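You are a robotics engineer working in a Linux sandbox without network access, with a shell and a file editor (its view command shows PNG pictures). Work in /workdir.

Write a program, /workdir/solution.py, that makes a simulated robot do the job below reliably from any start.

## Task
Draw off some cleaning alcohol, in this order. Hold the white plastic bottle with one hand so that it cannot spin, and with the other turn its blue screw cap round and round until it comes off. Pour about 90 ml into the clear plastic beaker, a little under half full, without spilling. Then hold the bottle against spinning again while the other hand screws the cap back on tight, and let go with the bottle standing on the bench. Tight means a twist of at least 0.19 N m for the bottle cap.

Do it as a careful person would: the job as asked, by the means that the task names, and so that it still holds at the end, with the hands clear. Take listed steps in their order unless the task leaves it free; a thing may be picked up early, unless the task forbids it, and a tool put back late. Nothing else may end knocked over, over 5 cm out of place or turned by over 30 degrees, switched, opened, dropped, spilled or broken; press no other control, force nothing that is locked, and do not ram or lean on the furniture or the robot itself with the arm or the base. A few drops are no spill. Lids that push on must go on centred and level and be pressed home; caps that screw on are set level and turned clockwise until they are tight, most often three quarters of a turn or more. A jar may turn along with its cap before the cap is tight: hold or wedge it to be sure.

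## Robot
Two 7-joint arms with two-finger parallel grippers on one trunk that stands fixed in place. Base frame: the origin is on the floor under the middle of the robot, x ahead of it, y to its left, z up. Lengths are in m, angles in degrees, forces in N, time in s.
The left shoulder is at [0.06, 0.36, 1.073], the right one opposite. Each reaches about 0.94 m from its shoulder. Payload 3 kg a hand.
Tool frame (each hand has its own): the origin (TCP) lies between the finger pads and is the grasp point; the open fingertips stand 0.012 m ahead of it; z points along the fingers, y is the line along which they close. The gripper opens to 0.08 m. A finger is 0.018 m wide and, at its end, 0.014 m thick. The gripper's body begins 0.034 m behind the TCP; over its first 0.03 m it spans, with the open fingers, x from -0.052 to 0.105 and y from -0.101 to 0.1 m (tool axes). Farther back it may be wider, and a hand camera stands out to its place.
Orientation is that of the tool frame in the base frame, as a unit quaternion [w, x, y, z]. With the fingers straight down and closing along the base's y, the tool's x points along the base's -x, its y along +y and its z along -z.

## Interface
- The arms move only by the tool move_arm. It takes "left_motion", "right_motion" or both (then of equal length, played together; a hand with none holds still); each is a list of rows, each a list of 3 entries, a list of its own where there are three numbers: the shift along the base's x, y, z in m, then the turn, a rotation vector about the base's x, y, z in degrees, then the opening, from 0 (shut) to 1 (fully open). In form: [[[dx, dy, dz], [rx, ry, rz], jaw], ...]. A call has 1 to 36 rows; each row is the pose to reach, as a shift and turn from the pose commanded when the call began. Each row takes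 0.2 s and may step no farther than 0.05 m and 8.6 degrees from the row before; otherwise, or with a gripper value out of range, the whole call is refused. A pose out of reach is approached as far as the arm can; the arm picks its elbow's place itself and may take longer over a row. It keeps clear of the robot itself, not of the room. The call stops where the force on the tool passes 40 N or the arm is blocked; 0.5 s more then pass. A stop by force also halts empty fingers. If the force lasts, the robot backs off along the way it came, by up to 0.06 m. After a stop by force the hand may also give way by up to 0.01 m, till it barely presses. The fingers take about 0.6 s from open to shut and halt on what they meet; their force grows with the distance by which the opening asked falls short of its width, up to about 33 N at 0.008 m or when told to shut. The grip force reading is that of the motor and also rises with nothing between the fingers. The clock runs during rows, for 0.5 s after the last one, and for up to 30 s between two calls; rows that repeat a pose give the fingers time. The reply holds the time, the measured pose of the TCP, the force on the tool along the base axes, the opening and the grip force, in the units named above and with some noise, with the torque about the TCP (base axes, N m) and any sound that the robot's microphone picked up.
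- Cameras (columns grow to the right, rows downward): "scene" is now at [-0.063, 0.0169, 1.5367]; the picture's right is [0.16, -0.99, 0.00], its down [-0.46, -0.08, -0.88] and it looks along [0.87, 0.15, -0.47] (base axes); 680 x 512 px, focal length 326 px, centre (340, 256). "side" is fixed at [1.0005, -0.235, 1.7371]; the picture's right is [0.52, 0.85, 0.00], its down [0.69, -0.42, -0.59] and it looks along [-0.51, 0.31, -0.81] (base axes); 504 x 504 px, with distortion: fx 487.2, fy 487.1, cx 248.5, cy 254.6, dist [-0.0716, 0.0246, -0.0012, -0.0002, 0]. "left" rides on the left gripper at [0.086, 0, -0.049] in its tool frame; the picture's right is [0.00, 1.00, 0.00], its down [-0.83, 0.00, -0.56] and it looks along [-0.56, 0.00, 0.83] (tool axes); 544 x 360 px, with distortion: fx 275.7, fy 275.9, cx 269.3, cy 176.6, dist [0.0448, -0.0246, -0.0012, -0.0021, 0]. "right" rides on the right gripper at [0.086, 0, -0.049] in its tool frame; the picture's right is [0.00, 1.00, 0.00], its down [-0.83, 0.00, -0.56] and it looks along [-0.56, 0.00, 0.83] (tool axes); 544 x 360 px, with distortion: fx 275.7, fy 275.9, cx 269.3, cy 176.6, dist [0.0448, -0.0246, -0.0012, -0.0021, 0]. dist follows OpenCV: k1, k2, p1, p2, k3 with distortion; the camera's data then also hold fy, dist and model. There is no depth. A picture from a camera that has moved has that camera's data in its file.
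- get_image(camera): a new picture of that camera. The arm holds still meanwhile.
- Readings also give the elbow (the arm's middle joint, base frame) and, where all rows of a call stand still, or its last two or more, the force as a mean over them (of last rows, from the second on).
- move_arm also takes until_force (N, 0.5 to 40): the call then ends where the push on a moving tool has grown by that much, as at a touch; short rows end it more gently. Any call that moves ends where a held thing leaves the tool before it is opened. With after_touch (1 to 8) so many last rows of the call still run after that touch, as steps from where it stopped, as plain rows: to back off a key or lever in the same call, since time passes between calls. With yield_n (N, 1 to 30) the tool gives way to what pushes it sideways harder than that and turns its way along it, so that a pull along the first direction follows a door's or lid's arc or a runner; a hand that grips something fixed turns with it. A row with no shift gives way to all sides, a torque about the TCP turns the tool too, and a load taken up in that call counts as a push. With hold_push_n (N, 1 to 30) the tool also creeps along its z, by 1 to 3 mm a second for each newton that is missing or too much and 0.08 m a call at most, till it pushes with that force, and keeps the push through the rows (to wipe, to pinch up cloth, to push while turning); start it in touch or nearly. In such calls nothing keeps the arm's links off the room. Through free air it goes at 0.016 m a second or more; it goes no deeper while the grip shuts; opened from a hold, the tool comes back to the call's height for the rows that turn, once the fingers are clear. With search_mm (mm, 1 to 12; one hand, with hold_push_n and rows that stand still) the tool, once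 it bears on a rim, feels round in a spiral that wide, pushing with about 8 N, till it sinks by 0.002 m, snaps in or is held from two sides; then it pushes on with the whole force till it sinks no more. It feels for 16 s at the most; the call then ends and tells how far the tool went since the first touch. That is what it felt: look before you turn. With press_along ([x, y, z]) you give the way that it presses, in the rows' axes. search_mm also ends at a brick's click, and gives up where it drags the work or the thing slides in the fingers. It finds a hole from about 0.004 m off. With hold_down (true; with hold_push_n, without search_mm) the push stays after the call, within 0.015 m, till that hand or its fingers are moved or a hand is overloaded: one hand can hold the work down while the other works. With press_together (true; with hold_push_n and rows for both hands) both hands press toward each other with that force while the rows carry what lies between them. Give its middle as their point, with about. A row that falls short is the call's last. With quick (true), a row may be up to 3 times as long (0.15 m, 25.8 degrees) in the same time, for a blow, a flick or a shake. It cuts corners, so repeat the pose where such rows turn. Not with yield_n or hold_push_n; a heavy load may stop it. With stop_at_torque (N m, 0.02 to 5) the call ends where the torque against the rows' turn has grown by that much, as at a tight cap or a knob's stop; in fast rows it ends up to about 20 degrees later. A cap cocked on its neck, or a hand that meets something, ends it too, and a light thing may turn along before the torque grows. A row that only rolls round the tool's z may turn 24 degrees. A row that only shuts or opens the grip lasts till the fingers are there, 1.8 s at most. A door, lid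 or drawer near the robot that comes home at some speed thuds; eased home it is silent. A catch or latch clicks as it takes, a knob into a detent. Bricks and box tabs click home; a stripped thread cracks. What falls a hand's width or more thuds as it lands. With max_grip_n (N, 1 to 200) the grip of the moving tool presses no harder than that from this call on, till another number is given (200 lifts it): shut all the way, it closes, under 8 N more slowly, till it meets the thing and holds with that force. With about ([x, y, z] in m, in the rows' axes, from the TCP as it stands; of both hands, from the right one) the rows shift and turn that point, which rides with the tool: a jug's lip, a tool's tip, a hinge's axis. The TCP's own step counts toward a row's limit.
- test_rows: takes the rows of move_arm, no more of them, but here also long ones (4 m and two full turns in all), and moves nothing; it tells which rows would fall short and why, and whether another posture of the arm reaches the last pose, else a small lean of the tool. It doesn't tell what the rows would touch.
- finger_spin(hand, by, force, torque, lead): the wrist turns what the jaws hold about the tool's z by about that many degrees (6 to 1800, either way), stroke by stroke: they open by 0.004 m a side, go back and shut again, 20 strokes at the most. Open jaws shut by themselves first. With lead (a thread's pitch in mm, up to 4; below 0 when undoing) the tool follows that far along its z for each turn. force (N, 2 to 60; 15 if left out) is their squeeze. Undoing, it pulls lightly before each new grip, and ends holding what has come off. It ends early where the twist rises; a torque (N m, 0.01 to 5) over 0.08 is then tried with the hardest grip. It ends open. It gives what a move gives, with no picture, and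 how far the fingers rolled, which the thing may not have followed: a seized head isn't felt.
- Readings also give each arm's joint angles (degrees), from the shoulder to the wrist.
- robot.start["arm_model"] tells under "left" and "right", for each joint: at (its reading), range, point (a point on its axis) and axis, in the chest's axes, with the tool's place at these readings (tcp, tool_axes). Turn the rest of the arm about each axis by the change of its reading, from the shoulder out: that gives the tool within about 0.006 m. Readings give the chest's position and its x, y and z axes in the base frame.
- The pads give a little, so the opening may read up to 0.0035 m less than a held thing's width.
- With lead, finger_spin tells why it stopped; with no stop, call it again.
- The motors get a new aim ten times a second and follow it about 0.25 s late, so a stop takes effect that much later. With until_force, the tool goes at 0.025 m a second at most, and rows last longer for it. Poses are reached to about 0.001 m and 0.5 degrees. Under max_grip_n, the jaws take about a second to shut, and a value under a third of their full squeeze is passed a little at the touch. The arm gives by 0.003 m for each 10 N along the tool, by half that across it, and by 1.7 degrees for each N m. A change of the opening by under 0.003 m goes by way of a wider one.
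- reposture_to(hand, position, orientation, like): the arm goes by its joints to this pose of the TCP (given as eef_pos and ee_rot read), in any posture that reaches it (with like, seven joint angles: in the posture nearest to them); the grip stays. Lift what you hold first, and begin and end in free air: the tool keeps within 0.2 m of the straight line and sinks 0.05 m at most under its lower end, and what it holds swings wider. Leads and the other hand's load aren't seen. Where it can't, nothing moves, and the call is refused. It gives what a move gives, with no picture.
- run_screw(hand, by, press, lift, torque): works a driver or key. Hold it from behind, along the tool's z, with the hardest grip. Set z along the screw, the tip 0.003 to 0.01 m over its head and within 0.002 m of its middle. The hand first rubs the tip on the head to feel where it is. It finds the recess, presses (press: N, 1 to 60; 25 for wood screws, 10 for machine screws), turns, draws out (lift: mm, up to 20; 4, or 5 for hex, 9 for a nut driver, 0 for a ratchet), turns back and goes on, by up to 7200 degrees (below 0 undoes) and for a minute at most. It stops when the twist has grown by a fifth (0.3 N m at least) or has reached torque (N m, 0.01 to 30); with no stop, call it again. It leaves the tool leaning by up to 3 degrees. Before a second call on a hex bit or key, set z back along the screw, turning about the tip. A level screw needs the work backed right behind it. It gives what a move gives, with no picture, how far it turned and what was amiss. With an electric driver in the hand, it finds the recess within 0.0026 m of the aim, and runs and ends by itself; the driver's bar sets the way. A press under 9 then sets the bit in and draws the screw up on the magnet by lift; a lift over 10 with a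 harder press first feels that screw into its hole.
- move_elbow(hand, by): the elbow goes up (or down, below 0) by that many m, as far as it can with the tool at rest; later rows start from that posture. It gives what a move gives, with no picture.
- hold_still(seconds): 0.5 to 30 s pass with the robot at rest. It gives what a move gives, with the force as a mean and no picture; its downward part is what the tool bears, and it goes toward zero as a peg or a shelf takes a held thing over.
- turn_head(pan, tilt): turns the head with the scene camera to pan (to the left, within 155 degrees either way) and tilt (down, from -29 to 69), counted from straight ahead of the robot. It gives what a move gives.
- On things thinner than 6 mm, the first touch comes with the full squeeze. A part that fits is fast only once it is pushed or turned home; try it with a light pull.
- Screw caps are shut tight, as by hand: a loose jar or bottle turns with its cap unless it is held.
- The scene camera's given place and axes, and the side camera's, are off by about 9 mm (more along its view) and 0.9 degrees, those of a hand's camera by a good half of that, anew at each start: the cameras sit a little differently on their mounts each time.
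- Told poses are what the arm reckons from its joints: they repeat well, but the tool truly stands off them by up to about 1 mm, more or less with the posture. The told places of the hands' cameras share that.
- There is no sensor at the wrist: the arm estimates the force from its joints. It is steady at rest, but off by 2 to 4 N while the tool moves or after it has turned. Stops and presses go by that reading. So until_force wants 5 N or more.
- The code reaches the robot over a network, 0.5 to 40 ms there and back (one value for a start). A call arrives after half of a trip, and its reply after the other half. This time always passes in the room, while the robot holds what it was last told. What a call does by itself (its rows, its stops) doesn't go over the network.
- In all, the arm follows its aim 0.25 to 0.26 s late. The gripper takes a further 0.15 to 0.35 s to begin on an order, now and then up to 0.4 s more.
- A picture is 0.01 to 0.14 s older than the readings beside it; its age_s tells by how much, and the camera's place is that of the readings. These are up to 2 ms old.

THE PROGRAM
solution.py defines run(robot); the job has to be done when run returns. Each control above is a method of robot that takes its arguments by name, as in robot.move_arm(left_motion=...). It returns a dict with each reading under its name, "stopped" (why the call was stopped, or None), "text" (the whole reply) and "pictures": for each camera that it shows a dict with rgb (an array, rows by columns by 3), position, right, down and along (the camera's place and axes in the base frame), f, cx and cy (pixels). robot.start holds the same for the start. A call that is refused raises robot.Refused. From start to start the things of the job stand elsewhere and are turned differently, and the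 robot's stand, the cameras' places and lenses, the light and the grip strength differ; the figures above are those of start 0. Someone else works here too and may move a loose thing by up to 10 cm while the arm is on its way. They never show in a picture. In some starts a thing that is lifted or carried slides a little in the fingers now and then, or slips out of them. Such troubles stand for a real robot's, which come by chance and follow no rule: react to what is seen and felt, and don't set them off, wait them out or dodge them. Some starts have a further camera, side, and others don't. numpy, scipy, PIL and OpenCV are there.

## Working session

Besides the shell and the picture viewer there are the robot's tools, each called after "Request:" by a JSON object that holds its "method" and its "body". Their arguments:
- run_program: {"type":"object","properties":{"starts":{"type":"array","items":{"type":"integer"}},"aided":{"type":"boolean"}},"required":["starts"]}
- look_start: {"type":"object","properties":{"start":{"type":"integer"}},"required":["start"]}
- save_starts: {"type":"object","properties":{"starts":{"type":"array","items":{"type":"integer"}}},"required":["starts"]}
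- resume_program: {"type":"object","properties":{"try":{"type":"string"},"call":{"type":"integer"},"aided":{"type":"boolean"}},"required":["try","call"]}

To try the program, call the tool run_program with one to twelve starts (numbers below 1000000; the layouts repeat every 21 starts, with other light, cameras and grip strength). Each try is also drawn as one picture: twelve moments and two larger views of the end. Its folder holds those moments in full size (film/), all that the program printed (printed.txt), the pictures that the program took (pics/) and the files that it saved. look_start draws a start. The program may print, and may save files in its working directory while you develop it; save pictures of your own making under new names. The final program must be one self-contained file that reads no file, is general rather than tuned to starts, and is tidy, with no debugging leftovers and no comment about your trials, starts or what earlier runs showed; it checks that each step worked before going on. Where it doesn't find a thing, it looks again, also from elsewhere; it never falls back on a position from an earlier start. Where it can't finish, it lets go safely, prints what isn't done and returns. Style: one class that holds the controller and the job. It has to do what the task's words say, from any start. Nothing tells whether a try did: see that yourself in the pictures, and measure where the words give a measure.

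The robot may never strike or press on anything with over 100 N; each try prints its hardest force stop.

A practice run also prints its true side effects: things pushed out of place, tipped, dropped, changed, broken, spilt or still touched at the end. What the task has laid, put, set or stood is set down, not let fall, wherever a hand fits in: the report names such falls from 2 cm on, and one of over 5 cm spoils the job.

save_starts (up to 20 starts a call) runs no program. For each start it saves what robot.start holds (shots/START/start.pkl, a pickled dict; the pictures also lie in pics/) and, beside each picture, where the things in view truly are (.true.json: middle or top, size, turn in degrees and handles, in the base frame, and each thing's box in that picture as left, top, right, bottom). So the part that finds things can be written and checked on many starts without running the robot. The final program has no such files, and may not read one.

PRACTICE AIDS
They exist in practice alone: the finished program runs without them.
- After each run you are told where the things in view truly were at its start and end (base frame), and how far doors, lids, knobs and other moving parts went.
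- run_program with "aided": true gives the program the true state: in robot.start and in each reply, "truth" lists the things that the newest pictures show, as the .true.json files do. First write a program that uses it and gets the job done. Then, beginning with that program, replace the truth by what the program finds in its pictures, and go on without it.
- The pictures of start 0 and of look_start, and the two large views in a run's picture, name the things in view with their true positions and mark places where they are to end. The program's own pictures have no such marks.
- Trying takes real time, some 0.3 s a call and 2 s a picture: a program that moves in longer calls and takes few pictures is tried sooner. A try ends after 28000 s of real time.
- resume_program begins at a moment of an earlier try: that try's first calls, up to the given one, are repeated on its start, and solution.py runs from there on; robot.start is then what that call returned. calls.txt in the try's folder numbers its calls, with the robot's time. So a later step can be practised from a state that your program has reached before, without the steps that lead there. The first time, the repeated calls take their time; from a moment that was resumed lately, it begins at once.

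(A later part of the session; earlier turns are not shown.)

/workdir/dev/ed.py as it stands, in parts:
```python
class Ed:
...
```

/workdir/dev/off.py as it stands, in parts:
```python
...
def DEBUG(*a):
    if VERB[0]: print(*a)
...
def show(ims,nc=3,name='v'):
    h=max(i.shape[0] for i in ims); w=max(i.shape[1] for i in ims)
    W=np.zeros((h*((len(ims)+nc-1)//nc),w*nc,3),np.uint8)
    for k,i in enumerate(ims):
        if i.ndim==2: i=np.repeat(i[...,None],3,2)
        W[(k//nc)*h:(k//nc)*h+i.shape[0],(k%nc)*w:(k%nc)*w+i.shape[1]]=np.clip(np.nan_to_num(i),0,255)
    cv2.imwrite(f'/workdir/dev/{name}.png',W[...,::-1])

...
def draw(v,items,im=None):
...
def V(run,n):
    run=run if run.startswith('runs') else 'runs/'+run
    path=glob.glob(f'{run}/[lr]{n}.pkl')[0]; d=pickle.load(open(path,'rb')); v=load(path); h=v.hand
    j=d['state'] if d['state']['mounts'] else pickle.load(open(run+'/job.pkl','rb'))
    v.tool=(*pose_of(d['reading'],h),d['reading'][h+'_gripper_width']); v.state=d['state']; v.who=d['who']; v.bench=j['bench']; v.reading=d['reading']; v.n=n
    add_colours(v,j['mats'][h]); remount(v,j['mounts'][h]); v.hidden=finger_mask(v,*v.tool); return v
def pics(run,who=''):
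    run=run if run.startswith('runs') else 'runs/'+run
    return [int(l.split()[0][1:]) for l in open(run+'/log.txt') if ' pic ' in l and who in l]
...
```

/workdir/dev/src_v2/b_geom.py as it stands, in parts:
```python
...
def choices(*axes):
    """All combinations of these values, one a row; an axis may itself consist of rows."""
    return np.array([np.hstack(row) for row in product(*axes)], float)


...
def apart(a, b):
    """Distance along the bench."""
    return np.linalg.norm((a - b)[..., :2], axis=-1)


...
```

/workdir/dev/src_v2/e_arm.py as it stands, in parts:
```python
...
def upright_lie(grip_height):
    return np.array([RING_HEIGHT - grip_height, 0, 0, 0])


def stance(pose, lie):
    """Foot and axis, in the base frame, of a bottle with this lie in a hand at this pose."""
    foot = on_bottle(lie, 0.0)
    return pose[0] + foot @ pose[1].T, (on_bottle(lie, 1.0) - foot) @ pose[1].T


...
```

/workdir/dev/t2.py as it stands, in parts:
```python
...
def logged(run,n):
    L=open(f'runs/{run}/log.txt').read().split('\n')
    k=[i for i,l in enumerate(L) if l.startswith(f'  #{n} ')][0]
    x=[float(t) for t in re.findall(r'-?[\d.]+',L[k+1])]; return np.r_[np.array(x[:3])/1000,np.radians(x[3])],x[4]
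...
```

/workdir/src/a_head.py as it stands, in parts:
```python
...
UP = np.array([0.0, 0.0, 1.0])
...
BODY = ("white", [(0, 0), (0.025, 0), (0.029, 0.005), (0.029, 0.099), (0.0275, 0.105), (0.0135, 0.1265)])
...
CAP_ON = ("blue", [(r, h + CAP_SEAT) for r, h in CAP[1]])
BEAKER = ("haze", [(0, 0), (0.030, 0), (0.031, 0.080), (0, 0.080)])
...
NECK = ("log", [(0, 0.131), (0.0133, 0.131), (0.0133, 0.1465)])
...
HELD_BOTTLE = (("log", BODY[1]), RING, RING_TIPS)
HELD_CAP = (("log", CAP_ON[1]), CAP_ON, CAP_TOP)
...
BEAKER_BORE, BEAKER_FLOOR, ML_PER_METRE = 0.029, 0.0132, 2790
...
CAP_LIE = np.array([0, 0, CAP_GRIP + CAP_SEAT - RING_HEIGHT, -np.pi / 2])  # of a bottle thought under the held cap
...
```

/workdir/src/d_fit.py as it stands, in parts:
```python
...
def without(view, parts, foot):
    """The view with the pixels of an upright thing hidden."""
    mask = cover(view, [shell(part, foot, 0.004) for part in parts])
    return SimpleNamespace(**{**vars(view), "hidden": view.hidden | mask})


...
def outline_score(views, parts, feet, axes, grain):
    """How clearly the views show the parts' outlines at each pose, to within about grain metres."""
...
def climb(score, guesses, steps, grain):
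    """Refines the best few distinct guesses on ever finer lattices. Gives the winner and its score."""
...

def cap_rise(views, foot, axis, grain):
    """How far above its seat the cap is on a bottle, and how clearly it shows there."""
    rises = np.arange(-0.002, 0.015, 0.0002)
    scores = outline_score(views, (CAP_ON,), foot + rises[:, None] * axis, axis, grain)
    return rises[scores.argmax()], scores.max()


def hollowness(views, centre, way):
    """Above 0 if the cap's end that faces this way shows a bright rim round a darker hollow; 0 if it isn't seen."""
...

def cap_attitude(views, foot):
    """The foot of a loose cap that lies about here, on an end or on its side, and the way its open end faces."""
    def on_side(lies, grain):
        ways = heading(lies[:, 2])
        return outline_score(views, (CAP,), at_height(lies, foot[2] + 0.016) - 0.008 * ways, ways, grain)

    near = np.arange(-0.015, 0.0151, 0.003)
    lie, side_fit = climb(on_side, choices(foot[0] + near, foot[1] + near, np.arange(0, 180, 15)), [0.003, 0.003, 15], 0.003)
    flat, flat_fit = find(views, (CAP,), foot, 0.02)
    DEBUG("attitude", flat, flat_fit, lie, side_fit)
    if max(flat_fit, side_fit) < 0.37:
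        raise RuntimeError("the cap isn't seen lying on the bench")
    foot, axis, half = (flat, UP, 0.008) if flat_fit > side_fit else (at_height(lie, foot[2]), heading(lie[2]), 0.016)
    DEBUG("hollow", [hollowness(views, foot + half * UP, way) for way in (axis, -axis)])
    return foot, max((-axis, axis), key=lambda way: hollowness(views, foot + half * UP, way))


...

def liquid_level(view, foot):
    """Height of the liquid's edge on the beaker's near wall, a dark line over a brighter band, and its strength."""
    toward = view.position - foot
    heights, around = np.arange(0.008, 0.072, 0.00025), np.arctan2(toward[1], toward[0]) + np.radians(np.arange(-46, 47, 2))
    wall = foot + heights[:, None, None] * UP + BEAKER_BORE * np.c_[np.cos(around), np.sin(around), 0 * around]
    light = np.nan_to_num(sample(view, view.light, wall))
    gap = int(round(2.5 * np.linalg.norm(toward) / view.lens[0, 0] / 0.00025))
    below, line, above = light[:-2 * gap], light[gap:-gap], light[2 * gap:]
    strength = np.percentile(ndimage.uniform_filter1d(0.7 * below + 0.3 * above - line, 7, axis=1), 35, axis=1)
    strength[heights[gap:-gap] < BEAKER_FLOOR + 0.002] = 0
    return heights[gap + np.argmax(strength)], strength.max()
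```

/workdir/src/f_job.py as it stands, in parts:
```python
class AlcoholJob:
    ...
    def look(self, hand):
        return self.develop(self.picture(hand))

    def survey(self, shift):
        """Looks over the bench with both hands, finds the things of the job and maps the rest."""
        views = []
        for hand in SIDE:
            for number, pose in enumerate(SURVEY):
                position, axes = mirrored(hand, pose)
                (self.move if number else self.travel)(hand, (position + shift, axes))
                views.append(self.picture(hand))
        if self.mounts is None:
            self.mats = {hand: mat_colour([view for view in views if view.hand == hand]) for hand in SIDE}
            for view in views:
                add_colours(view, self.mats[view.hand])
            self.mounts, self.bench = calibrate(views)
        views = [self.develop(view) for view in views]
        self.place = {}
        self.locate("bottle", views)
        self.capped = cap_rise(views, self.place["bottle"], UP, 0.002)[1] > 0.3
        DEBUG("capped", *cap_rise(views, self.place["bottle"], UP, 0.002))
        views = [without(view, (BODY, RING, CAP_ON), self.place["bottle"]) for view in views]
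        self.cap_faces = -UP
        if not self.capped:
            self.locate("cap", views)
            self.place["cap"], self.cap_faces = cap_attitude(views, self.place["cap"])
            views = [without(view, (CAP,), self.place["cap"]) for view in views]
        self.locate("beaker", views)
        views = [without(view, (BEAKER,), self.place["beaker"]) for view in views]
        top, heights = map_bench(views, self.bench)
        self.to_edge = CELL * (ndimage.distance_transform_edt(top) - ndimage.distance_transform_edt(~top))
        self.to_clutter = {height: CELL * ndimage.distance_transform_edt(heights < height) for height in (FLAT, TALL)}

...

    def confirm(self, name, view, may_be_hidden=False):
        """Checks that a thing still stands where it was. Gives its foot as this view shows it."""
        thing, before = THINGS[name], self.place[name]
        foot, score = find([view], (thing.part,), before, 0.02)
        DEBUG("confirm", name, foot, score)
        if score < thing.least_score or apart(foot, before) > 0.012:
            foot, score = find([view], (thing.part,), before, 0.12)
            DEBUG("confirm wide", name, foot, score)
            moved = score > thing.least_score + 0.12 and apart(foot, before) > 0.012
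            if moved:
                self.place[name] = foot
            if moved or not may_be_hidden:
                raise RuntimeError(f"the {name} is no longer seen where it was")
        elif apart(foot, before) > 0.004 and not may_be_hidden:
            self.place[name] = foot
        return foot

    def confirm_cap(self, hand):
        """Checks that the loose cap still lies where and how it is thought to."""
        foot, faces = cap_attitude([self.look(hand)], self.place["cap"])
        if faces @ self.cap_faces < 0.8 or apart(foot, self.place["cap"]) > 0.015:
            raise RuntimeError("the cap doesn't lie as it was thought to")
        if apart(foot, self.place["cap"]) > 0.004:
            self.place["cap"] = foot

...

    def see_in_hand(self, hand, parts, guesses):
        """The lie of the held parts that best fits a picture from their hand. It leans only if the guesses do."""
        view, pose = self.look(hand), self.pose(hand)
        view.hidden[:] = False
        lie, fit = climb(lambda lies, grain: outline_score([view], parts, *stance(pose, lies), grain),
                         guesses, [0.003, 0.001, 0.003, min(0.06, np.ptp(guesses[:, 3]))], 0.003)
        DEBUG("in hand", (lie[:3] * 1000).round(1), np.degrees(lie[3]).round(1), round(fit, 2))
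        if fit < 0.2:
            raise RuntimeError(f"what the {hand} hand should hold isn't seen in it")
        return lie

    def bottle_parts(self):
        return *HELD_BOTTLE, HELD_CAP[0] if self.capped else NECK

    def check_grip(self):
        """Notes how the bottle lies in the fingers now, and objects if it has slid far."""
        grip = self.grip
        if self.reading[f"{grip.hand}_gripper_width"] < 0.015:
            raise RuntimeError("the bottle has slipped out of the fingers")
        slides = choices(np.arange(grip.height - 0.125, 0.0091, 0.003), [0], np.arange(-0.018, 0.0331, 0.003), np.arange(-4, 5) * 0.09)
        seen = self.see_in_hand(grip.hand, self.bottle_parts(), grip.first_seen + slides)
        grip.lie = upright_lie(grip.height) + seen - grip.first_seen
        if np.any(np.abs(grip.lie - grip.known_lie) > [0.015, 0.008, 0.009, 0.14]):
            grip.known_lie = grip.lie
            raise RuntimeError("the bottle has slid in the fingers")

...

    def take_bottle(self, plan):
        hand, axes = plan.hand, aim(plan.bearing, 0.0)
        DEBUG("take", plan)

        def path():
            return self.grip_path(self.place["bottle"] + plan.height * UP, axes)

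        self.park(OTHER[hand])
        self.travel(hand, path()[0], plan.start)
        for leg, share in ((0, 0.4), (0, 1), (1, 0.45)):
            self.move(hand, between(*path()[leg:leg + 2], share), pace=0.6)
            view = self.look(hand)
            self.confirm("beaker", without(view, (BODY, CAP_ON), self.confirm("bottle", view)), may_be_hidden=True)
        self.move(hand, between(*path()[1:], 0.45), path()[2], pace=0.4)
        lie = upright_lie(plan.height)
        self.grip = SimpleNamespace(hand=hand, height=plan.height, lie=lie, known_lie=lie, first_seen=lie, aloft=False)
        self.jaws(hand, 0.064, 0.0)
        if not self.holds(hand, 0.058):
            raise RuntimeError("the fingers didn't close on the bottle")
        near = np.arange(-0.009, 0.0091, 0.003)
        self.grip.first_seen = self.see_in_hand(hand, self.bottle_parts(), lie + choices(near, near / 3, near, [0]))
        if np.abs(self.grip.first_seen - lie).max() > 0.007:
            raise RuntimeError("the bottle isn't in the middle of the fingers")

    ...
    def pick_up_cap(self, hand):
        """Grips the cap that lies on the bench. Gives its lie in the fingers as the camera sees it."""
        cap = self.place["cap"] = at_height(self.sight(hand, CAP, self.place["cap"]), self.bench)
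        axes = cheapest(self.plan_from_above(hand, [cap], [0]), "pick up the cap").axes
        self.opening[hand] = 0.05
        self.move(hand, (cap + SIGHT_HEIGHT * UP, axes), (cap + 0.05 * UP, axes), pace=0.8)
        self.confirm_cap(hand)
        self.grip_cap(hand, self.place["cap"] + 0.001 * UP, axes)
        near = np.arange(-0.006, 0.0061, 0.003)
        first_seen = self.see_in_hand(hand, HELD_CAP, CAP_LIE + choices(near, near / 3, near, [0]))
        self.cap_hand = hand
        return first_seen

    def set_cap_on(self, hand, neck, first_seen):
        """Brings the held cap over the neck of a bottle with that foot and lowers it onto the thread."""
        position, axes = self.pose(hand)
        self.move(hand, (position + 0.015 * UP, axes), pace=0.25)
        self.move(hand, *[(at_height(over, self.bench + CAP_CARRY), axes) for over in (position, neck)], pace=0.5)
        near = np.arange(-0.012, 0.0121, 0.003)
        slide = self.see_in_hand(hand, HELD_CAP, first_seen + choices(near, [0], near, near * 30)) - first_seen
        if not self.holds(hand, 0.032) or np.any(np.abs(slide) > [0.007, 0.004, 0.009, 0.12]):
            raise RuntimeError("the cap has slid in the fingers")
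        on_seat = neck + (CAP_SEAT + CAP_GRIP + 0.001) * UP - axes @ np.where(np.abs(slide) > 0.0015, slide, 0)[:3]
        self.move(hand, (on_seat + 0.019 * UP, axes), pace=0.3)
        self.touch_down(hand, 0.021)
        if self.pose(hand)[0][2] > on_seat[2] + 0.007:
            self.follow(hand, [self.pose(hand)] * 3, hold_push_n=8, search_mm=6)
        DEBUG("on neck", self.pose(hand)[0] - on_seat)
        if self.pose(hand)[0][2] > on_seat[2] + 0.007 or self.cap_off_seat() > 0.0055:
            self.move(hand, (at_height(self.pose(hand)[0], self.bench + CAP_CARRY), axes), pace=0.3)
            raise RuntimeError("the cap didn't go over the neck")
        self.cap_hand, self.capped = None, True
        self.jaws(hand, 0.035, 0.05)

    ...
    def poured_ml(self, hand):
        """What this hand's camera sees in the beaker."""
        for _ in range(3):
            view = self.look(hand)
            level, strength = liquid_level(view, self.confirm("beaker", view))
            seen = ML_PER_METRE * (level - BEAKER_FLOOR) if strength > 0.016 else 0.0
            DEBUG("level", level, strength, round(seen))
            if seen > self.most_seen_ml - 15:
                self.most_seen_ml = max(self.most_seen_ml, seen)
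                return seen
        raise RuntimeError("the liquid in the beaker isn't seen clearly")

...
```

```bash
cd /workdir && grep -B8 -A6 "SETBACK" runs/027_start133/log.txt | cut -c1-330
```

```text
  #227 move_arm left follow<move<grip_cap<pick_up_cap t 416.1 [0.6989, 0.351, 0.915] q [10, 26, -10, 107, 6, 48, 21] F [-1.8, 1.5, 1.3] w 0.0498 [] 
  #228 move_arm left follow<move<grip_cap<pick_up_cap t 417.0 [0.6982, 0.3515, 0.9135] q [10, 26, -10, 107, 6, 47, 22] F [-0.8, -0.2, 0.6] w 0.0498 [] 
  #229 move_arm left jaws<grip_cap<pick_up_cap<recap t 418.3 [0.6983, 0.3515, 0.9135] q [10, 26, -10, 106, 5, 48, 22] F [-2.4, -0.3, 0.0] w 0.0357 [] 
  #230 move_arm left jaws<grip_cap<pick_up_cap<recap t 419.7 [0.6983, 0.3515, 0.9134] q [10, 26, -10, 106, 5, 48, 22] F [-2.7, 0.9, -0.2] w 0.0307 [] 
  #231 pic left picture<look<see_in_hand<pick_up_cap 
in hand [ 1.3  0.3 15.9] -90.0 0.66
  #232 move_arm left follow<move<set_cap_on<recap t 421.7 [0.698, 0.3514, 0.9285] q [10, 25, -10, 106, 5, 50, 22] F [-1.9, 0.5, -1.8] w 0.0307 [] 
  #233 move_arm left follow<move<set_cap_on<recap t 425.5 [0.6992, 0.3451, 1.0778] q [10, 16, -10, 96, 3, 68, 24] F [-1.1, -1.2, -1.1] w 0.0 ['heard: thud', 'stopped in row 17 (left hand): the held thing left the tool; the commanded pose is now the measured one'] 
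SETBACK the left hand didn't get there (stopped in row 17 (left hand): the held thing left the tool; the commanded pose is now the measured one)
  #234 move_arm left jaws<clear_hands<run<run t 427.2 [0.6991, 0.3455, 1.0778] q [10, 16, -10, 96, 3, 68, 24] F [-1.2, 0.4, -0.9] w 0.08 [] 
  #235 move_arm left follow<move<rise<travel t 429.4 [0.6993, 0.3454, 1.1795] q [10, 15, -10, 83, 2, 83, 24] F [-0.2, 0.4, -1.2] w 0.08 [] 
  #236 reposture_to left travel<park<clear_hands<run t 431.5 [0.4194, 0.4, 1.25] q [-6, -35, 0, 125, 0, 89, -36] F [-2.6, 1.1, -0.8] w 0.08 [] 
  #237 move_arm right jaws<let_go<clear_hands<run t 432.7 [0.7058, 0.1002, 0.9618] q [18, 51, 36, 91, -135, 80, -49] F [-0.7, -2.1, -0.4] w 0.0595 [] 
  #238 move_arm right jaws<let_go<clear_hands<run t 434.0 [0.7058, 0.1002, 0.9618] q [18, 51, 36, 91, -135, 80, -49] F [-0.7, -2.1, -0.3] w 0.0635 [] 
  #239 move_arm right jaws<let_go<clear_hands<run t 435.4 [0.7058, 0.1002, 0.9618] q [18, 51, 36, 91, -135, 80, -49] F [-0.7, -2.1, -0.3] w 0.08 [] 
--
  #279 move_arm left jaws<grip_cap<tip_cap<right_cap t 505.7 [0.6998, 0.3726, 0.918] q [3, 25, -2, 108, -12, 45, -96] F [-4.9, 4.1, -0.8] w 0.0307 [] 
  #280 move_arm left follow<move<tip_cap<right_cap t 513.5 [0.7005, 0.3751, 0.9206] q [26, 26, -19, 116, -76, 46, -50] F [-5.8, 1.3, 5.8] w 0.0307 [] 
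  #281 move_arm left follow<move<tip_cap<right_cap t 514.2 [0.7003, 0.3752, 0.9207] q [26, 26, -19, 116, -76, 46, -50] F [-8.6, 3.7, 11.5] w 0.0307 [] 
  #282 move_arm left follow<move<tip_cap<right_cap t 515.1 [0.7003, 0.3752, 0.9208] q [26, 26, -19, 116, -76, 46, -50] F [-7.4, 4.7, 15.8] w 0.0307 [] 
  #283 move_arm left jaws<tip_cap<right_cap<run t 517.2 [0.7002, 0.3752, 0.9209] q [26, 26, -19, 116, -76, 46, -50] F [-5.9, 2.5, 0.6] w 0.0338 [] 
  #284 move_arm left jaws<tip_cap<right_cap<run t 518.6 [0.7002, 0.3752, 0.9208] q [26, 26, -19, 116, -76, 46, -50] F [-5.5, 2.5, 0.4] w 0.0377 [] 
  #285 move_arm left jaws<tip_cap<right_cap<run t 519.9 [0.7002, 0.3752, 0.9208] q [26, 26, -19, 116, -76, 46, -50] F [-5.1, 2.6, 0.7] w 0.0498 [] 
  #286 move_arm left follow<move<tip_cap<right_cap t 522.7 [0.6994, 0.3742, 1.0309] q [27, 15, -19, 116, -73, 53, -60] F [-4.1, 1.8, -0.3] w 0.0498 [] 
SETBACK the left hand didn't get there (it fell short)
  #287 move_arm left jaws<clear_hands<run<run t 524.0 [0.6994, 0.3742, 1.0308] q [27, 15, -19, 116, -73, 53, -60] F [-3.6, 2.1, -1.2] w 0.0798 [] 
  #288 move_arm left follow<move<rise<travel t 526.6 [0.6993, 0.3744, 1.1797] q [27, 4, -17, 110, -66, 61, -78] F [-5.1, 1.3, -1.5] w 0.0798 [] 
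  #289 reposture_to left travel<park<clear_hands<run t 528.2 [0.5557, 0.4446, 1.2157] q [10, -15, -8, 118, -33, 75, -57] F [-4.1, 1.7, -0.5] w 0.0798 [] 
  #290 reposture_to left travel<park<clear_hands<run t 529.7 [0.4205, 0.4, 1.2496] q [-6, -35, 0, 126, 0, 89, -36] F [-1.7, 1.2, -0.2] w 0.0798 [] 
  #291 move_arm right jaws<clear_hands<run<run t 530.7 [0.4197, -0.3999, 1.2501] q [-6, -34, 0, 125, 0, 89, -36] F [0.0, 1.3, -1.1] w 0.08 [] 
  #292 reposture_to left travel<survey<run<run t 532.5 [0.4901, 0.1793, 1.2699] q [20, -17, 3, 108, 0, 87, 7] F [-3.1, 2.0, 0.0] w 0.0798 [] 
```

```bash
cd /workdir && cat dev/t2.py; python dev/t2.py 2>&1 | tail -3
```

```text
exec(open('/workdir/dev/off.py').read())
import re
def logged(run,n):
    L=open(f'runs/{run}/log.txt').read().split('\n')
    k=[i for i,l in enumerate(L) if l.startswith(f'  #{n} ')][0]
    x=[float(t) for t in re.findall(r'-?[\d.]+',L[k+1])]; return np.r_[np.array(x[:3])/1000,np.radians(x[3])],x[4]
if __name__=='__main__':
  ims=[]
  for a in sys.argv[1:]:
    r,n=a.split(':'); run=sorted(glob.glob(f'runs/*_start{r}'))[-1][5:]; v=V(run,int(n)); lie,s=logged(run,n)
    im=draw(v,[((BODY,RING)+((CAP_ON,) if v.state['capped'] else ()),*stance(v.tool[:2],lie))]); cv2.putText(im,f'{a} {s}',(3,20),0,.6,(255,255,0)); ims.append(im)
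  show(ims,3)
    ~~~~^^^^^^^
  File "<string>", line 29, in show
ValueError: max() iterable argument is empty
```

```bash
cd /workdir && python dev/t2.py 135:170 135:176 135:180 135:182 124:616 124:622
```

```text
(no output)
```

View /workdir/dev/v.png

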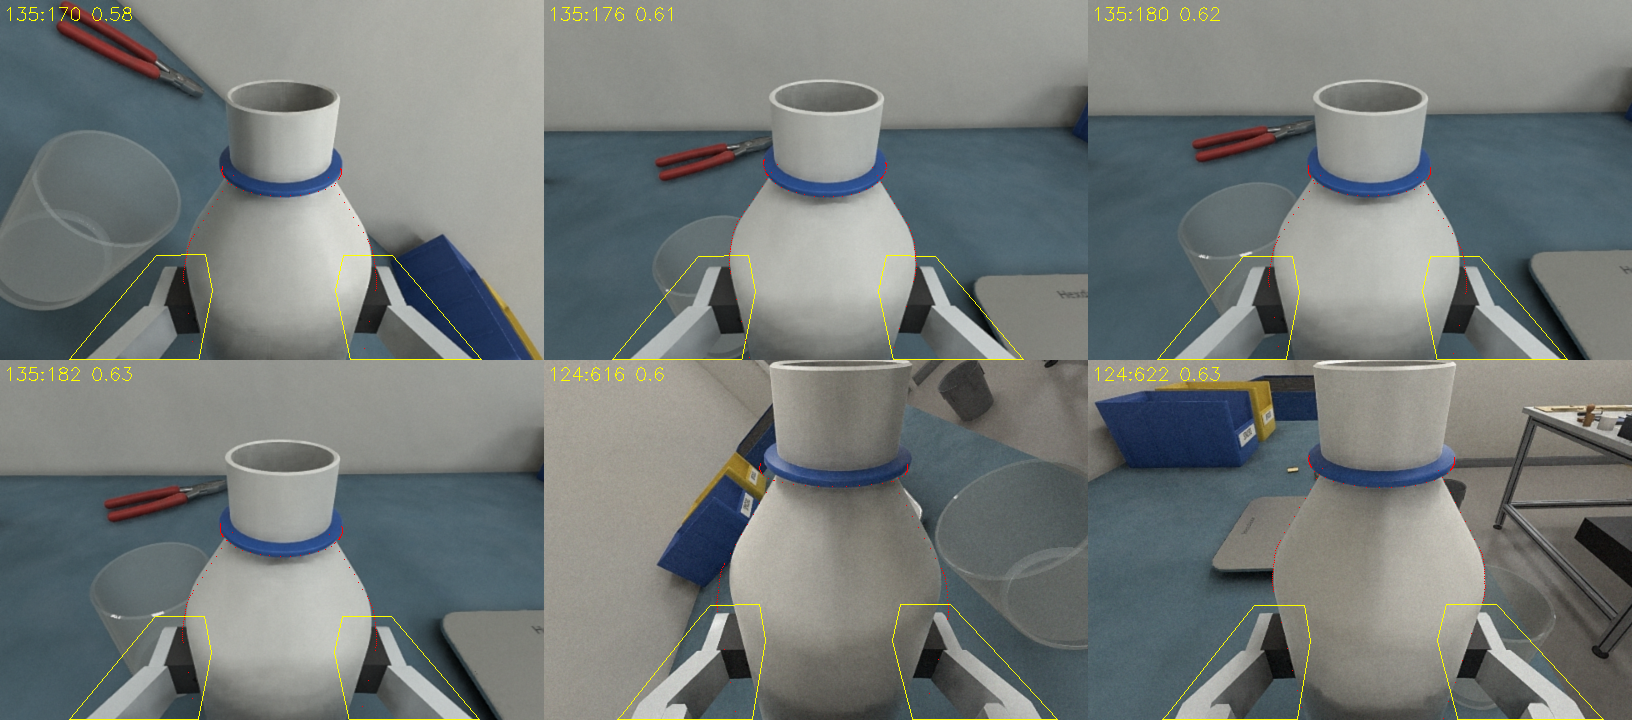

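```bash
cd /workdir && cat > dev/t4.py <<'E'
__name__='x'
exec(open('/workdir/dev/t2.py').read())
for run,n,ref in [('027_start135',170,176),('027_start135',180,176),('027_start135',182,176),('027_start135',184,176),('027_start135',186,176),('027_start124',616,622)]:
    v=V(run,n); v.hidden[:]=False; bad=logged(run,n)[0]; good=logged(run,ref)[0]
    parts=(*HELD_BOTTLE,NECK)
    sc=lambda lies,g,parts=parts: outline_score([v],parts,*stance(v.tool[:2],lies),g)
    L=np.array([good,bad])
    print(run,n,[sc(L,g) for g in (0.003,0.0015,0.00075,0.0003)])
    print('   parts',[sc(L,0.00075,(p,)) for p in parts], 'coarse',[sc(L,0.003,(p,)) for p in parts])
    for g in (0.001,0.0015,0.002):
        b,s=climb(sc,good[None],[g,g/3,g,g*20],g); print('   ',g,b[:3]*1000,np.degrees(b[3]).round(1),sc(b[None],0.00075))
E
python dev/t4.py
```

```text
027_start135 170 [array([0.499, 0.558]), array([0.586, 0.577]), array([0.586, 0.522]), array([0.473, 0.413])]
   parts [array([0.625, 0.36 ]), array([0.77 , 0.787]), array([0.284, 0.28 ]), array([0.666, 0.663])] coarse [array([0.651, 0.546]), array([0.557, 0.679]), array([0.159, 0.4  ]), array([0.63 , 0.606])]
    0.001 [56.085  0.96   5.279] 2.4 [0.595]
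    0.0015 [56.081  0.909  5.408] 2.0 [0.594]
    0.002 [56.114  0.934  5.37 ] 1.9 [0.594]
027_start135 180 [array([0.566, 0.57 ]), array([0.637, 0.612]), array([0.641, 0.56 ]), array([0.589, 0.428])]
   parts [array([0.71 , 0.387]), array([0.798, 0.786]), array([0.311, 0.327]), array([0.743, 0.739])] coarse [array([0.733, 0.475]), array([0.682, 0.697]), array([0.138, 0.386]), array([0.712, 0.721])]
    0.001 [56.736  1.211  5.378] 1.4 [0.638]
    0.0015 [56.812  1.233  5.391] 1.3 [0.638]
    0.002 [56.827  1.205  5.373] 1.4 [0.639]
027_start135 182 [array([0.571, 0.59 ]), array([0.638, 0.628]), array([0.637, 0.573]), array([0.585, 0.466])]
   parts [array([0.705, 0.436]), array([0.798, 0.794]), array([0.306, 0.32 ]), array([0.74 , 0.741])] coarse [array([0.732, 0.643]), array([0.697, 0.699]), array([0.139, 0.299]), array([0.713, 0.72 ])]
    0.001 [56.821  1.205  5.351] 1.4 [0.637]
    0.0015 [56.908  1.205  5.347] 1.3 [0.637]
    0.002 [56.826  1.233  5.339] 1.4 [0.637]
027_start135 184 [array([0.572, 0.572]), array([0.632, 0.611]), array([0.631, 0.554]), array([0.555, 0.419])]
   parts [array([0.7 , 0.37]), array([0.796, 0.794]), array([0.296, 0.315]), array([0.73 , 0.738])] coarse [array([0.731, 0.503]), array([0.709, 0.678]), array([0.143, 0.383]), array([0.706, 0.725])]
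    0.001 [57.034  1.411  5.371] 1.3 [0.637]
    0.0015 [57.051  1.388  5.356] 1.3 [0.637]
    0.002 [56.932  1.42   5.48 ] 1.4 [0.637]
027_start135 186 [array([0.562, 0.582]), array([0.641, 0.643]), array([0.64 , 0.631]), array([0.571, 0.563])]
   parts [array([0.705, 0.657]), array([0.795, 0.797]), array([0.309, 0.318]), array([0.752, 0.754])] coarse [array([0.722, 0.714]), array([0.659, 0.702]), array([0.139, 0.182]), array([0.727, 0.728])]
    0.001 [56.679  1.062  5.022] 1.5 [0.64]
    0.0015 [56.687  1.031  5.006] 1.4 [0.64]
    0.002 [56.678  1.029  5.005] 1.5 [0.64]
027_start124 616 [array([0.529, 0.593]), array([0.517, 0.597]), array([0.487, 0.535]), array([0.405, 0.383])]
   parts [array([0.648, 0.56 ]), array([0.692, 0.71 ]), array([0.047, 0.341]), array([0.56 , 0.529])] coarse [array([0.668, 0.622]), array([0.684, 0.76 ]), array([0.159, 0.392]), array([0.604, 0.597])]
    0.001 [70.301 -0.354  3.252] 1.1 [0.504]
    0.0015 [70.217 -0.323  3.253] 1.2 [0.507]
    0.002 [73.034 -2.653 -3.865] 2.7 [0.506]
```

```bash
cd /workdir && cp -r src dev/src_v3 && cat dev/ed.py && python - <<'E'
import re
def rep(f,a,b):
    s=open(f).read(); assert s.count(a)==1,(a,s.count(a)); open(f,'w').write(s.replace(a,b))
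J='src/f_job.py'; D='src/d_fit.py'
# in-hand fit
rep(D,'''def cap_rise(views, foot, axis, grain):''','''def held_lie(view, parts, expected, guesses):
    """The lie of the parts in the hand that took this view, and how well it fits. It leans only if the guesses do."""
    def score(lies, grain):
        return outline_score([view], parts, *stance(view.tool, lies), grain)

    steps = np.array([0.003, 0.001, 0.003, min(0.06, np.ptp(guesses[:, 3]))])
    lies = np.array([climb(score, lie[None], steps / 2, 0.0015)[0] for lie in (expected, climb(score, guesses, steps, 0.003)[0])])
    fits = score(lies, 0.0008)
    best = int(fits[1] > fits[0] + 0.06)
    return lies[best], fits[best]


def cap_rise(views, foot, axis, grain):''')
rep(J,'''    def see_in_hand(self, hand, parts, guesses):
        """The lie of the held parts that best fits a picture from their hand. It leans only if the guesses do."""
        view, pose = self.look(hand), self.pose(hand)
        view.hidden[:] = False
        lie, fit = climb(lambda lies, grain: outline_score([view], parts, *stance(pose, lies), grain),
                         guesses, [0.003, 0.001, 0.003, min(0.06, np.ptp(guesses[:, 3]))], 0.003)
''','''    def see_in_hand(self, hand, parts, expected, guesses):
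        """The lie of the held parts as the camera of their hand sees it."""
        view = self.look(hand)
        view.hidden[:] = False
        lie, fit = held_lie(view, parts, expected, guesses)
''')
rep(J,'''        seen = self.see_in_hand(grip.hand, self.bottle_parts(), grip.first_seen + slides)
        grip.lie = upright_lie(grip.height) + seen - grip.first_seen
''','''        bias = grip.first_seen - upright_lie(grip.height)
        grip.lie = self.see_in_hand(grip.hand, self.bottle_parts(), grip.lie + bias, grip.first_seen + slides) - bias
''')
rep(J,'self.bottle_parts(), lie + choices(near, near / 3, near, [0]))','self.bottle_parts(), lie, lie + choices(near, near / 3, near, [0]))')
rep(J,'HELD_CAP, CAP_LIE + choices(','HELD_CAP, CAP_LIE, CAP_LIE + choices(')
rep(J,'HELD_CAP, first_seen + choices(','HELD_CAP, first_seen, first_seen + choices(')
# hollowness ties
rep(D,'def cap_attitude(views, foot):','def cap_attitude(views, foot, expected):')
rep(D,'key=lambda way: hollowness(views, foot + half * UP, way))','key=lambda way: hollowness(views, foot + half * UP, way) + 0.05 * way @ expected)')
rep(J,'cap_attitude(views, self.place["cap"])','cap_attitude(views, self.place["cap"], -UP)')
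rep(J,'cap_attitude([self.look(hand)], self.place["cap"])','cap_attitude([self.look(hand)], self.place["cap"], self.cap_faces)')
E
cat > dev/t5.py <<'E'
exec(open('/workdir/dev/off.py').read())
for run in sys.argv[1:]:
    out=[]; last=None
    for n in pics(run,'see_in_hand')[:110]:
        v=V(run,n); v.hidden[:]=False; g=v.state['grip']; w=v.who.split('<')[-1]
        if 'cap' in w:
            if w=='pick_up_cap':
                near=np.arange(-0.006,0.0061,0.003); cf,s=held_lie(v,HELD_CAP,CAP_LIE,CAP_LIE+choices(near,near/3,near,[0])); out.append(f'CAP{n}:{((cf-CAP_LIE)[:3]*1000).round(1)}{s:.2f}')
            else:
                near=np.arange(-0.012,0.0121,0.003); l,s=held_lie(v,HELD_CAP,cf,cf+choices(near,[0],near,near*30)); out.append(f'cap{n}:{((l-cf)*[1000,1000,1000,57.3]).round(1)}{s:.2f}')
            continue
        parts=(*HELD_BOTTLE,HELD_CAP[0] if v.state['capped'] else NECK)
        if w=='take_bottle':
            lie=upright_lie(g.height); near=np.arange(-0.009,0.0091,0.003)
            first,s=held_lie(v,parts,lie,lie+choices(near,near/3,near,[0])); last=first; out.append(f'TAKE{n}:{((first-lie)[:3]*1000).round(1)}{s:.2f}')
        else:
            slides=choices(np.arange(g.height-0.125,0.0091,0.003),[0],np.arange(-0.018,0.0331,0.003),np.arange(-4,5)*0.09)
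            l,s=held_lie(v,parts,last,first+slides); d=(l-last)*[1000,1000,1000,57.3]; last=l
            out.append(f'{n}:{((l-first)*[1000,1000,1000,57.3]).round(1)}{s:.2f}' if np.any(np.abs(d)>[1.5,1.5,1.5,2]) or s<.4 else '.')
    print(run,' '.join(out).replace('. .','..').replace('. .','..'),flush=True)
E
(timeout 570 python dev/t5.py runs/027_start{124,125,126,127,128} > dev/o1.txt & timeout 570 python dev/t5.py runs/027_start{135,129,130,131,132,133,134} > dev/o2.txt; wait); cat dev/o1.txt dev/o2.txt
```

```text
class Ed:
    def __init__(s,f): s.f='/workdir/src/'+f; s.s=open(s.f).read()
    def rep(s,a,b):
        assert s.s.count(a)==1,(s.s.count(a),a); s.s=s.s.replace(a,b); open(s.f,'w').write(s.s)
    def span(s,a,b,new):
        assert s.s.count(a)==1,(s.s.count(a),a); i=s.s.index(a); j=len(s.s) if b is None else s.s.index(b,i); s.s=s.s[:i]+new+s.s[j:]; open(s.f,'w').write(s.s)
runs/027_start124 TAKE36:[ 5.4 -1.5  2.8]0.69 .... 77:[-0.3  0.1 -0.3  3. ]0.65 . 83:[-0.   0.  -0.   0.9]0.72 ...... TAKE166:[ 4.5 -1.1  2. ]0.69 ....... TAKE253:[ 4.3 -1.4 -1.1]0.67 ........ TAKE375:[ 4.1 -0.7  2. ]0.66 TAKE432:[ 3.4 -0.9  1.9]0.65 ....... TAKE514:[ 4.4 -0.6 -1.8]0.67 ........ TAKE602:[ 2.6 -1.1  2.4]0.64 ........ TAKE679:[ 3.1 -0.9  2.7]0.59 ......... TAKE813:[ 3.  -0.7  2. ]0.66 ......... TAKE904:[ 4.3 -1.   2.8]0.66 ........ TAKE1032:[ 4.3 -1.4 -2.8]0.66 ....... TAKE1152:[ 3.9 -0.4  3. ]0.66 ....... TAKE1233:[ 4.  -1.4 -1.8]0.66 ......
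runs/027_start125 TAKE39:[1.  1.2 1.4]0.62 ................. TAKE165:[1.  0.8 1.1]0.68 CAP187:[-0.4 -0.6  0.7]0.59 cap191:[-0.4  0.1  0.6 -0.9]0.58
runs/027_start126 TAKE37:[-0.2  0.3 -0.3]0.60 . 69:[-0.4  0.1 -1.9  0.2]0.66 .......... 110:[-0.4  0.2 -1.9  2.5]0.67 .... 140:[-1.1  0.1 -1.7  2.8]0.63 ..... TAKE174:[0.3 0.3 1.6]0.66 CAP194:[-0.8 -0.3  2.8]0.52 cap197:[ 1.  -0.5  0.  -1.3]0.59
runs/027_start127 TAKE39:[ 3.5 -0.5 -0.2]0.59 ........................ TAKE179:[ 3.6 -0.8  2.3]0.67 CAP201:[-0.   0.5 -1.3]0.58 cap205:[-0.6  0.3  0.7  0.3]0.62
runs/027_start128 TAKE36:[ 0.4  0.1 -0.6]0.64 ....................... TAKE174:[ 0.7 -0.8  1.1]0.62 CAP197:[-1.2  0.9  1.3]0.56 cap200:[ 0.2 -0.2 -0.2 -1.5]0.64
runs/027_start135 TAKE38:[-0.2  1.6  0.7]0.61 41:[-19.5  -0.4  -0.8   0.6]0.58 ... TAKE99:[-0.3  1.1  1.3]0.61 ... TAKE125:[-0.9  1.3  4.2]0.62 . 158:[-10.3  -0.2   1.    1.3]0.64 .......... TAKE238:[-0.3  1.5  0.9]0.65 ................. TAKE337:[0.1 1.3 4.3]0.65 . 341:[-0.3 -0.6  3.3  1. ]0.65 343:[-6.7 -0.2  3.5  1.1]0.66 TAKE367:[0.  0.5 1.8]0.65 CAP392:[-0.2  0.5  1.8]0.60
runs/027_start129 TAKE38:[0.  0.1 1.5]0.60 .. TAKE69:[-0.9  0.   0.1]0.61 TAKE115:[ 0.  -0.5  1.9]0.66 ... 130:[-0.6  0.3 -0.3  4.8]0.68 . 136:[-0.   0.5  0.1  0.9]0.70 139:[-0.9  0.3 -0.4  4.9]0.66 142:[0.  0.3 0.1 1.1]0.67 ............... TAKE228:[ 0.5 -0.2  3.3]0.69 CAP249:[-0.4 -0.2  1.5]0.55 cap253:[ 0.3 -0.2 -0.5 -0.7]0.62
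runs/027_start130 TAKE39:[ 0.7 -0.3  1.5]0.59 ... TAKE70:[ 0.7 -1.   2.3]0.62 ...................... TAKE240:[1.3 0.4 1.1]0.60 CAP262:[ 1.4  0.1 -0.2]0.59 cap266:[-0.5 -0.   0.2 -0.8]0.61
runs/027_start131 TAKE38:[-0.1 -0.2  1.2]0.59 ... TAKE71:[0.2 0.2 0.2]0.63 ................... TAKE196:[0.9 1.1 3. ]0.65 CAP216:[-0.3  0.   1.3]0.56 cap220:[ 0.7 -0.1 -0.7 -1.1]0.65
runs/027_start132 TAKE38:[ 2.1 -0.7  0.3]0.64 68:[-1.   0.3 -0.2  4.6]0.66 71:[-0.6  0.3  0.8  0.7]0.67 ................ TAKE161:[ 2.  -0.2  2.4]0.68 CAP184:[ 0.1 -0.4 -1.1]0.57 cap187:[-0.4  0.2 -0.  -0.1]0.61
runs/027_start133 TAKE39:[ 3.1  0.8 -0.9]0.58 ... TAKE74:[ 3.7 -1.4  2.9]0.61 ...... 125:[-0.6  0.4  0.1  2.7]0.60 128:[-0.6 -0.   0.5  0.4]0.59 .............. TAKE207:[3.5 0.  0. ]0.66 CAP231:[ 1.3  0.3 -2.3]0.54 TAKE334:[ 3.7 -1.8  2.2]0.62 CAP357:[ 1.3  0.2 -0.2]0.57 cap360:[ 0.4  0.1 -0.  -1.3]0.61
runs/027_start134 TAKE156:[ 1.5 -0.6  0.5]0.62 .... TAKE191:[ 1.  -0.6  0.3]0.59 ........... 259:[-0.5  0.1 -0.2  3.7]0.58 ... 284:[-0.1  0.3  0.   1.2]0.68 ... TAKE311:[ 1.8 -0.5  1.3]0.67 CAP333:[-0.7 -0.1  0.8]0.55 cap336:[-0.8  0.   0.2  1.3]0.60
```

```bash
cd /workdir && cat > dev/t6.py <<'E'
exec(open('/workdir/dev/off.py').read())
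import re
rows=[]
for run in sorted(glob.glob('runs/02[0-7]_*')):
    if not os.path.exists(run+'/log.txt'): continue
    for l in open(run+'/log.txt'):
        if l.startswith('level'):
            p=l.split(); rows.append((float(p[1]),float(p[2])))
rows=np.array(rows); ml=2790*(rows[:,0]-0.0132)
im=np.full((500,900,3),255,np.uint8)
for m,s in zip(ml,rows[:,1]): cv2.circle(im,(int(m*5)+20,480-int(s*4000)),2,(0,0,200),-1)
for s in (0.016,0.025,0.05): cv2.line(im,(0,480-int(s*4000)),(899,480-int(s*4000)),(200,0,0)); cv2.putText(im,str(s),(840,476-int(s*4000)),0,.5,(0,0,0))
for m in range(0,170,20): cv2.putText(im,str(m),(m*5+12,497),0,.5,(0,0,0))
show([im],1)
E
python dev/t6.py
```

```text
(no output)
```

View /workdir/dev/v.png

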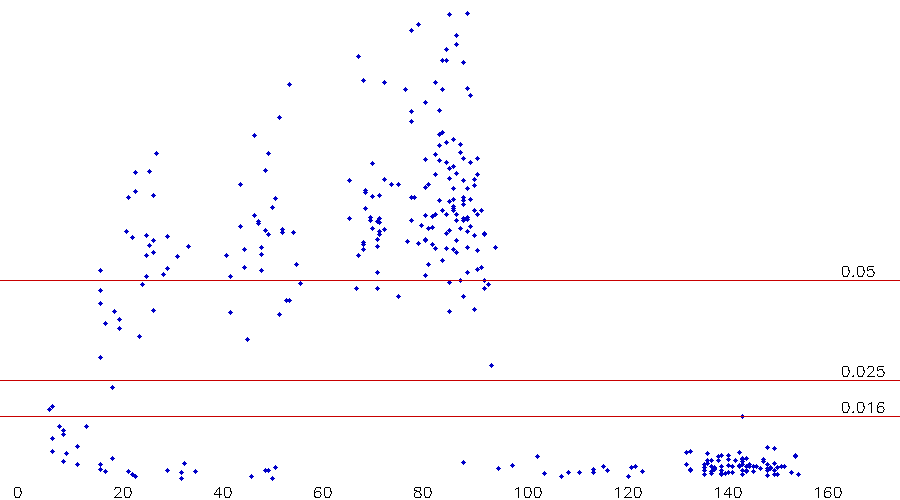

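```bash
cd /workdir && python - <<'E'
exec(open('dev/ed.py').read())
D=Ed('d_fit.py'); J=Ed('f_job.py')
D.rep('''def liquid_level(view, foot):
    """Height of the liquid's edge on the beaker's near wall, a dark line over a brighter band, and its strength."""''','''def liquid_ml(view, foot):
    """What the beaker holds, by the liquid's edge on its near wall: a dark line over a brighter band."""''')
D.rep('''    strength[heights[gap:-gap] < BEAKER_FLOOR + 0.002] = 0
    return heights[gap + np.argmax(strength)], strength.max()''','''    amounts = ML_PER_METRE * (heights[gap:-gap] - BEAKER_FLOOR)
    # The beaker's floor and rim make such lines too, so more is asked of those near them.
    clearness = strength - np.interp(amounts, [5, 6, 25, 115, 130], [1, 0.016, 0.02, 0.02, 0.035])
    DEBUG("level", heights[gap + clearness.argmax()], strength[clearness.argmax()], round(amounts[clearness.argmax()] * (clearness.max() > 0)))
    return amounts[clearness.argmax()] if clearness.max() > 0 else 0.0''')
J.rep('''            level, strength = liquid_level(view, self.confirm("beaker", view))
            seen = ML_PER_METRE * (level - BEAKER_FLOOR) if strength > 0.016 else 0.0
            DEBUG("level", level, strength, round(seen))
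''','''            seen = liquid_ml(view, self.confirm("beaker", view))
''')
J.rep('def confirm(self, name, view, may_be_hidden=False):','def confirm(self, name, view, may_be_hidden=False, slack=0.012):')
J.rep('if score < thing.least_score or apart(foot, before) > 0.012:','if score < thing.least_score or apart(foot, before) > slack:')
J.rep('and apart(foot, before) > 0.012','and apart(foot, before) > slack')
J.rep('''            self.confirm("beaker", without(view, (BODY, CAP_ON), self.confirm("bottle", view)), may_be_hidden=True)''','''            past_bottle = without(view, (BODY, CAP_ON), self.confirm("bottle", view))
            self.confirm("beaker", past_bottle, may_be_hidden=True, slack=0.03)''')
E
cat > dev/t7.py <<'E'
exec(open('/workdir/dev/off.py').read())
ims=[]
for n in (333,364,367,370,378):
  try:
    v=V('027_start124',n)
  except Exception as e: print(n,e); continue
  im=draw(v,[((BEAKER,),v.state['place']['beaker'],UP)]); cv2.putText(im,f'{n}',(3,20),0,.6,(255,255,0)); ims.append(im)
show(ims,3)
E
sed -n 540,578p runs/027_start124/log.txt | cut -c1-150
```

```text
thing [ 0.8245 -0.4027] 11 0.0
thing [ 0.8762 -0.4325] 20 0.0
thing [0.9617 0.3885] 406 0.33
thing [ 1.0241 -0.4751] 240 0.01
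thing [1.0615 0.4364] 203 0.51
thing [1.0902 0.1721] 363 0.0
take {'cost': 2.333, 'hand': 'left', 'foot': [0.675, 0.151, 0.898], 'bearing': -78.821, 'height': 0.062, 'start': [-47, 10, 38, 116, 86, 86, 56], 'end
  #361 reposture_to right travel<park<take_bottle<hold_for_pouring t 681.2 [0.595, -0.2983, 1.248] q [7, -16, 1, 116, -5, 60, -102] F [1.8, 1.0, -0.8]
  #362 reposture_to right travel<park<take_bottle<hold_for_pouring t 683.5 [0.4202, -0.4002, 1.2502] q [-6, -34, 0, 125, 0, 89, -36] F [3.3, -4.6, 0.9
  #363 reposture_to left travel<take_bottle<hold_for_pouring<pour t 687.1 [0.6562, 0.2485, 1.1574] q [7, 2, -6, 110, 42, 63, -58] F [1.0, -3.2, 0.8] w
  #364 reposture_to left travel<take_bottle<hold_for_pouring<pour t 690.5 [0.6506, 0.2737, 1.1778] q [-45, 10, 35, 116, 86, 86, 56] F [-0.7, 1.4, 0.2]
  #365 move_arm left follow<move<take_bottle<hold_for_pouring t 692.6 [0.654, 0.2567, 1.0905] q [-41, 18, 34, 118, 84, 81, 47] F [-0.6, 0.5, 1.9] w 0.
  #366 move_arm left follow<move<take_bottle<hold_for_pouring t 693.6 [0.6527, 0.2576, 1.0907] q [-42, 18, 34, 118, 84, 81, 47] F [-0.6, 0.1, 1.6] w 0
  #367 pic left picture<look<take_bottle<hold_for_pouring 
confirm bottle [0.6757 0.1474 0.8978] 0.3461
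confirm beaker [0.6831 0.0438 0.8978] 0.2411
confirm wide beaker [0.574  0.1538 0.8978] 0.1756
  #368 move_arm left follow<move<take_bottle<hold_for_pouring t 696.6 [0.658, 0.2343, 0.9595] q [-37, 35, 33, 116, 82, 74, 34] F [-0.2, 0.8, 0.8] w 0.
  #369 pic left picture<look<take_bottle<hold_for_pouring 
confirm bottle [0.6751 0.1484 0.8978] 0.3312
confirm beaker [0.6621 0.0698 0.8978] 0.0141
confirm wide beaker [ 0.7594 -0.0004  0.8978] 0.1817
  #370 move_arm left follow<move<take_bottle<hold_for_pouring t 698.3 [0.6655, 0.1962, 0.9603] q [-34, 36, 34, 115, 84, 71, 34] F [-0.1, 1.6, 0.9] w 0
  #371 pic left picture<look<take_bottle<hold_for_pouring 
confirm bottle [0.675  0.1484 0.8978] 0.3258
confirm beaker [0.6894 0.068  0.8978] 0.0
confirm wide beaker [ 0.7661 -0.0151  0.8978] 0.2119
  #372 move_arm left follow<move<take_bottle<hold_for_pouring t 700.8 [0.6749, 0.1505, 0.9595] q [-30, 38, 36, 113, 87, 66, 34] F [-1.5, 1.2, 0.2] w 0
  #373 move_arm left jaws<take_bottle<hold_for_pouring<pour t 702.0 [0.6749, 0.1506, 0.9595] q [-30, 38, 36, 113, 87, 66, 34] F [-1.7, 1.4, 0.2] w 0.0
  #374 move_arm left jaws<take_bottle<hold_for_pouring<pour t 703.8 [0.6747, 0.1505, 0.9596] q [-30, 38, 36, 113, 87, 66, 34] F [-1.7, 1.4, -0.1] w 0.
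  #375 pic left picture<look<see_in_hand<take_bottle 
in hand [72.1 -0.7  1.9] 0.0 0.65
pour {'cost': 1.781, 'style': [-50.0, 1.0, 5.0, 0.0], 'lift': 0.018, 'end': [-13, 29, 31, 108, 126, 42, -71]} watch 1.1114 [ 0.6887 -0.025   1.0892] [
  #376 reposture_to right travel<pour<run<run t 714.6 [0.5776, -0.2974, 1.2468] q [4, -8, 0, 102, 7, 84, -59] F [1.9, -3.3, 0.4] w 0.0799 [] 
  #377 reposture_to right travel<pour<run<run t 716.1 [0.6968, -0.1445, 1.1774] q [14, 19, 0, 79, 15, 80, -81] F [-0.5, -3.4, 0.1] w 0.0799 [] 
  #378 pic right picture<look<pour<run 
confirm beaker [0.6854 0.0833 0.8978] 0.1055
confirm wide beaker [ 0.6654 -0.0072  0.8978] 0.4898
SETBACK the beaker is no longer seen where it was
```

```bash
cd /workdir && sed -i 's/(333,364,367,370,378)/(333,367,369,371,378,767)/' dev/t7.py && python dev/t7.py
```

```text
(no output)
```

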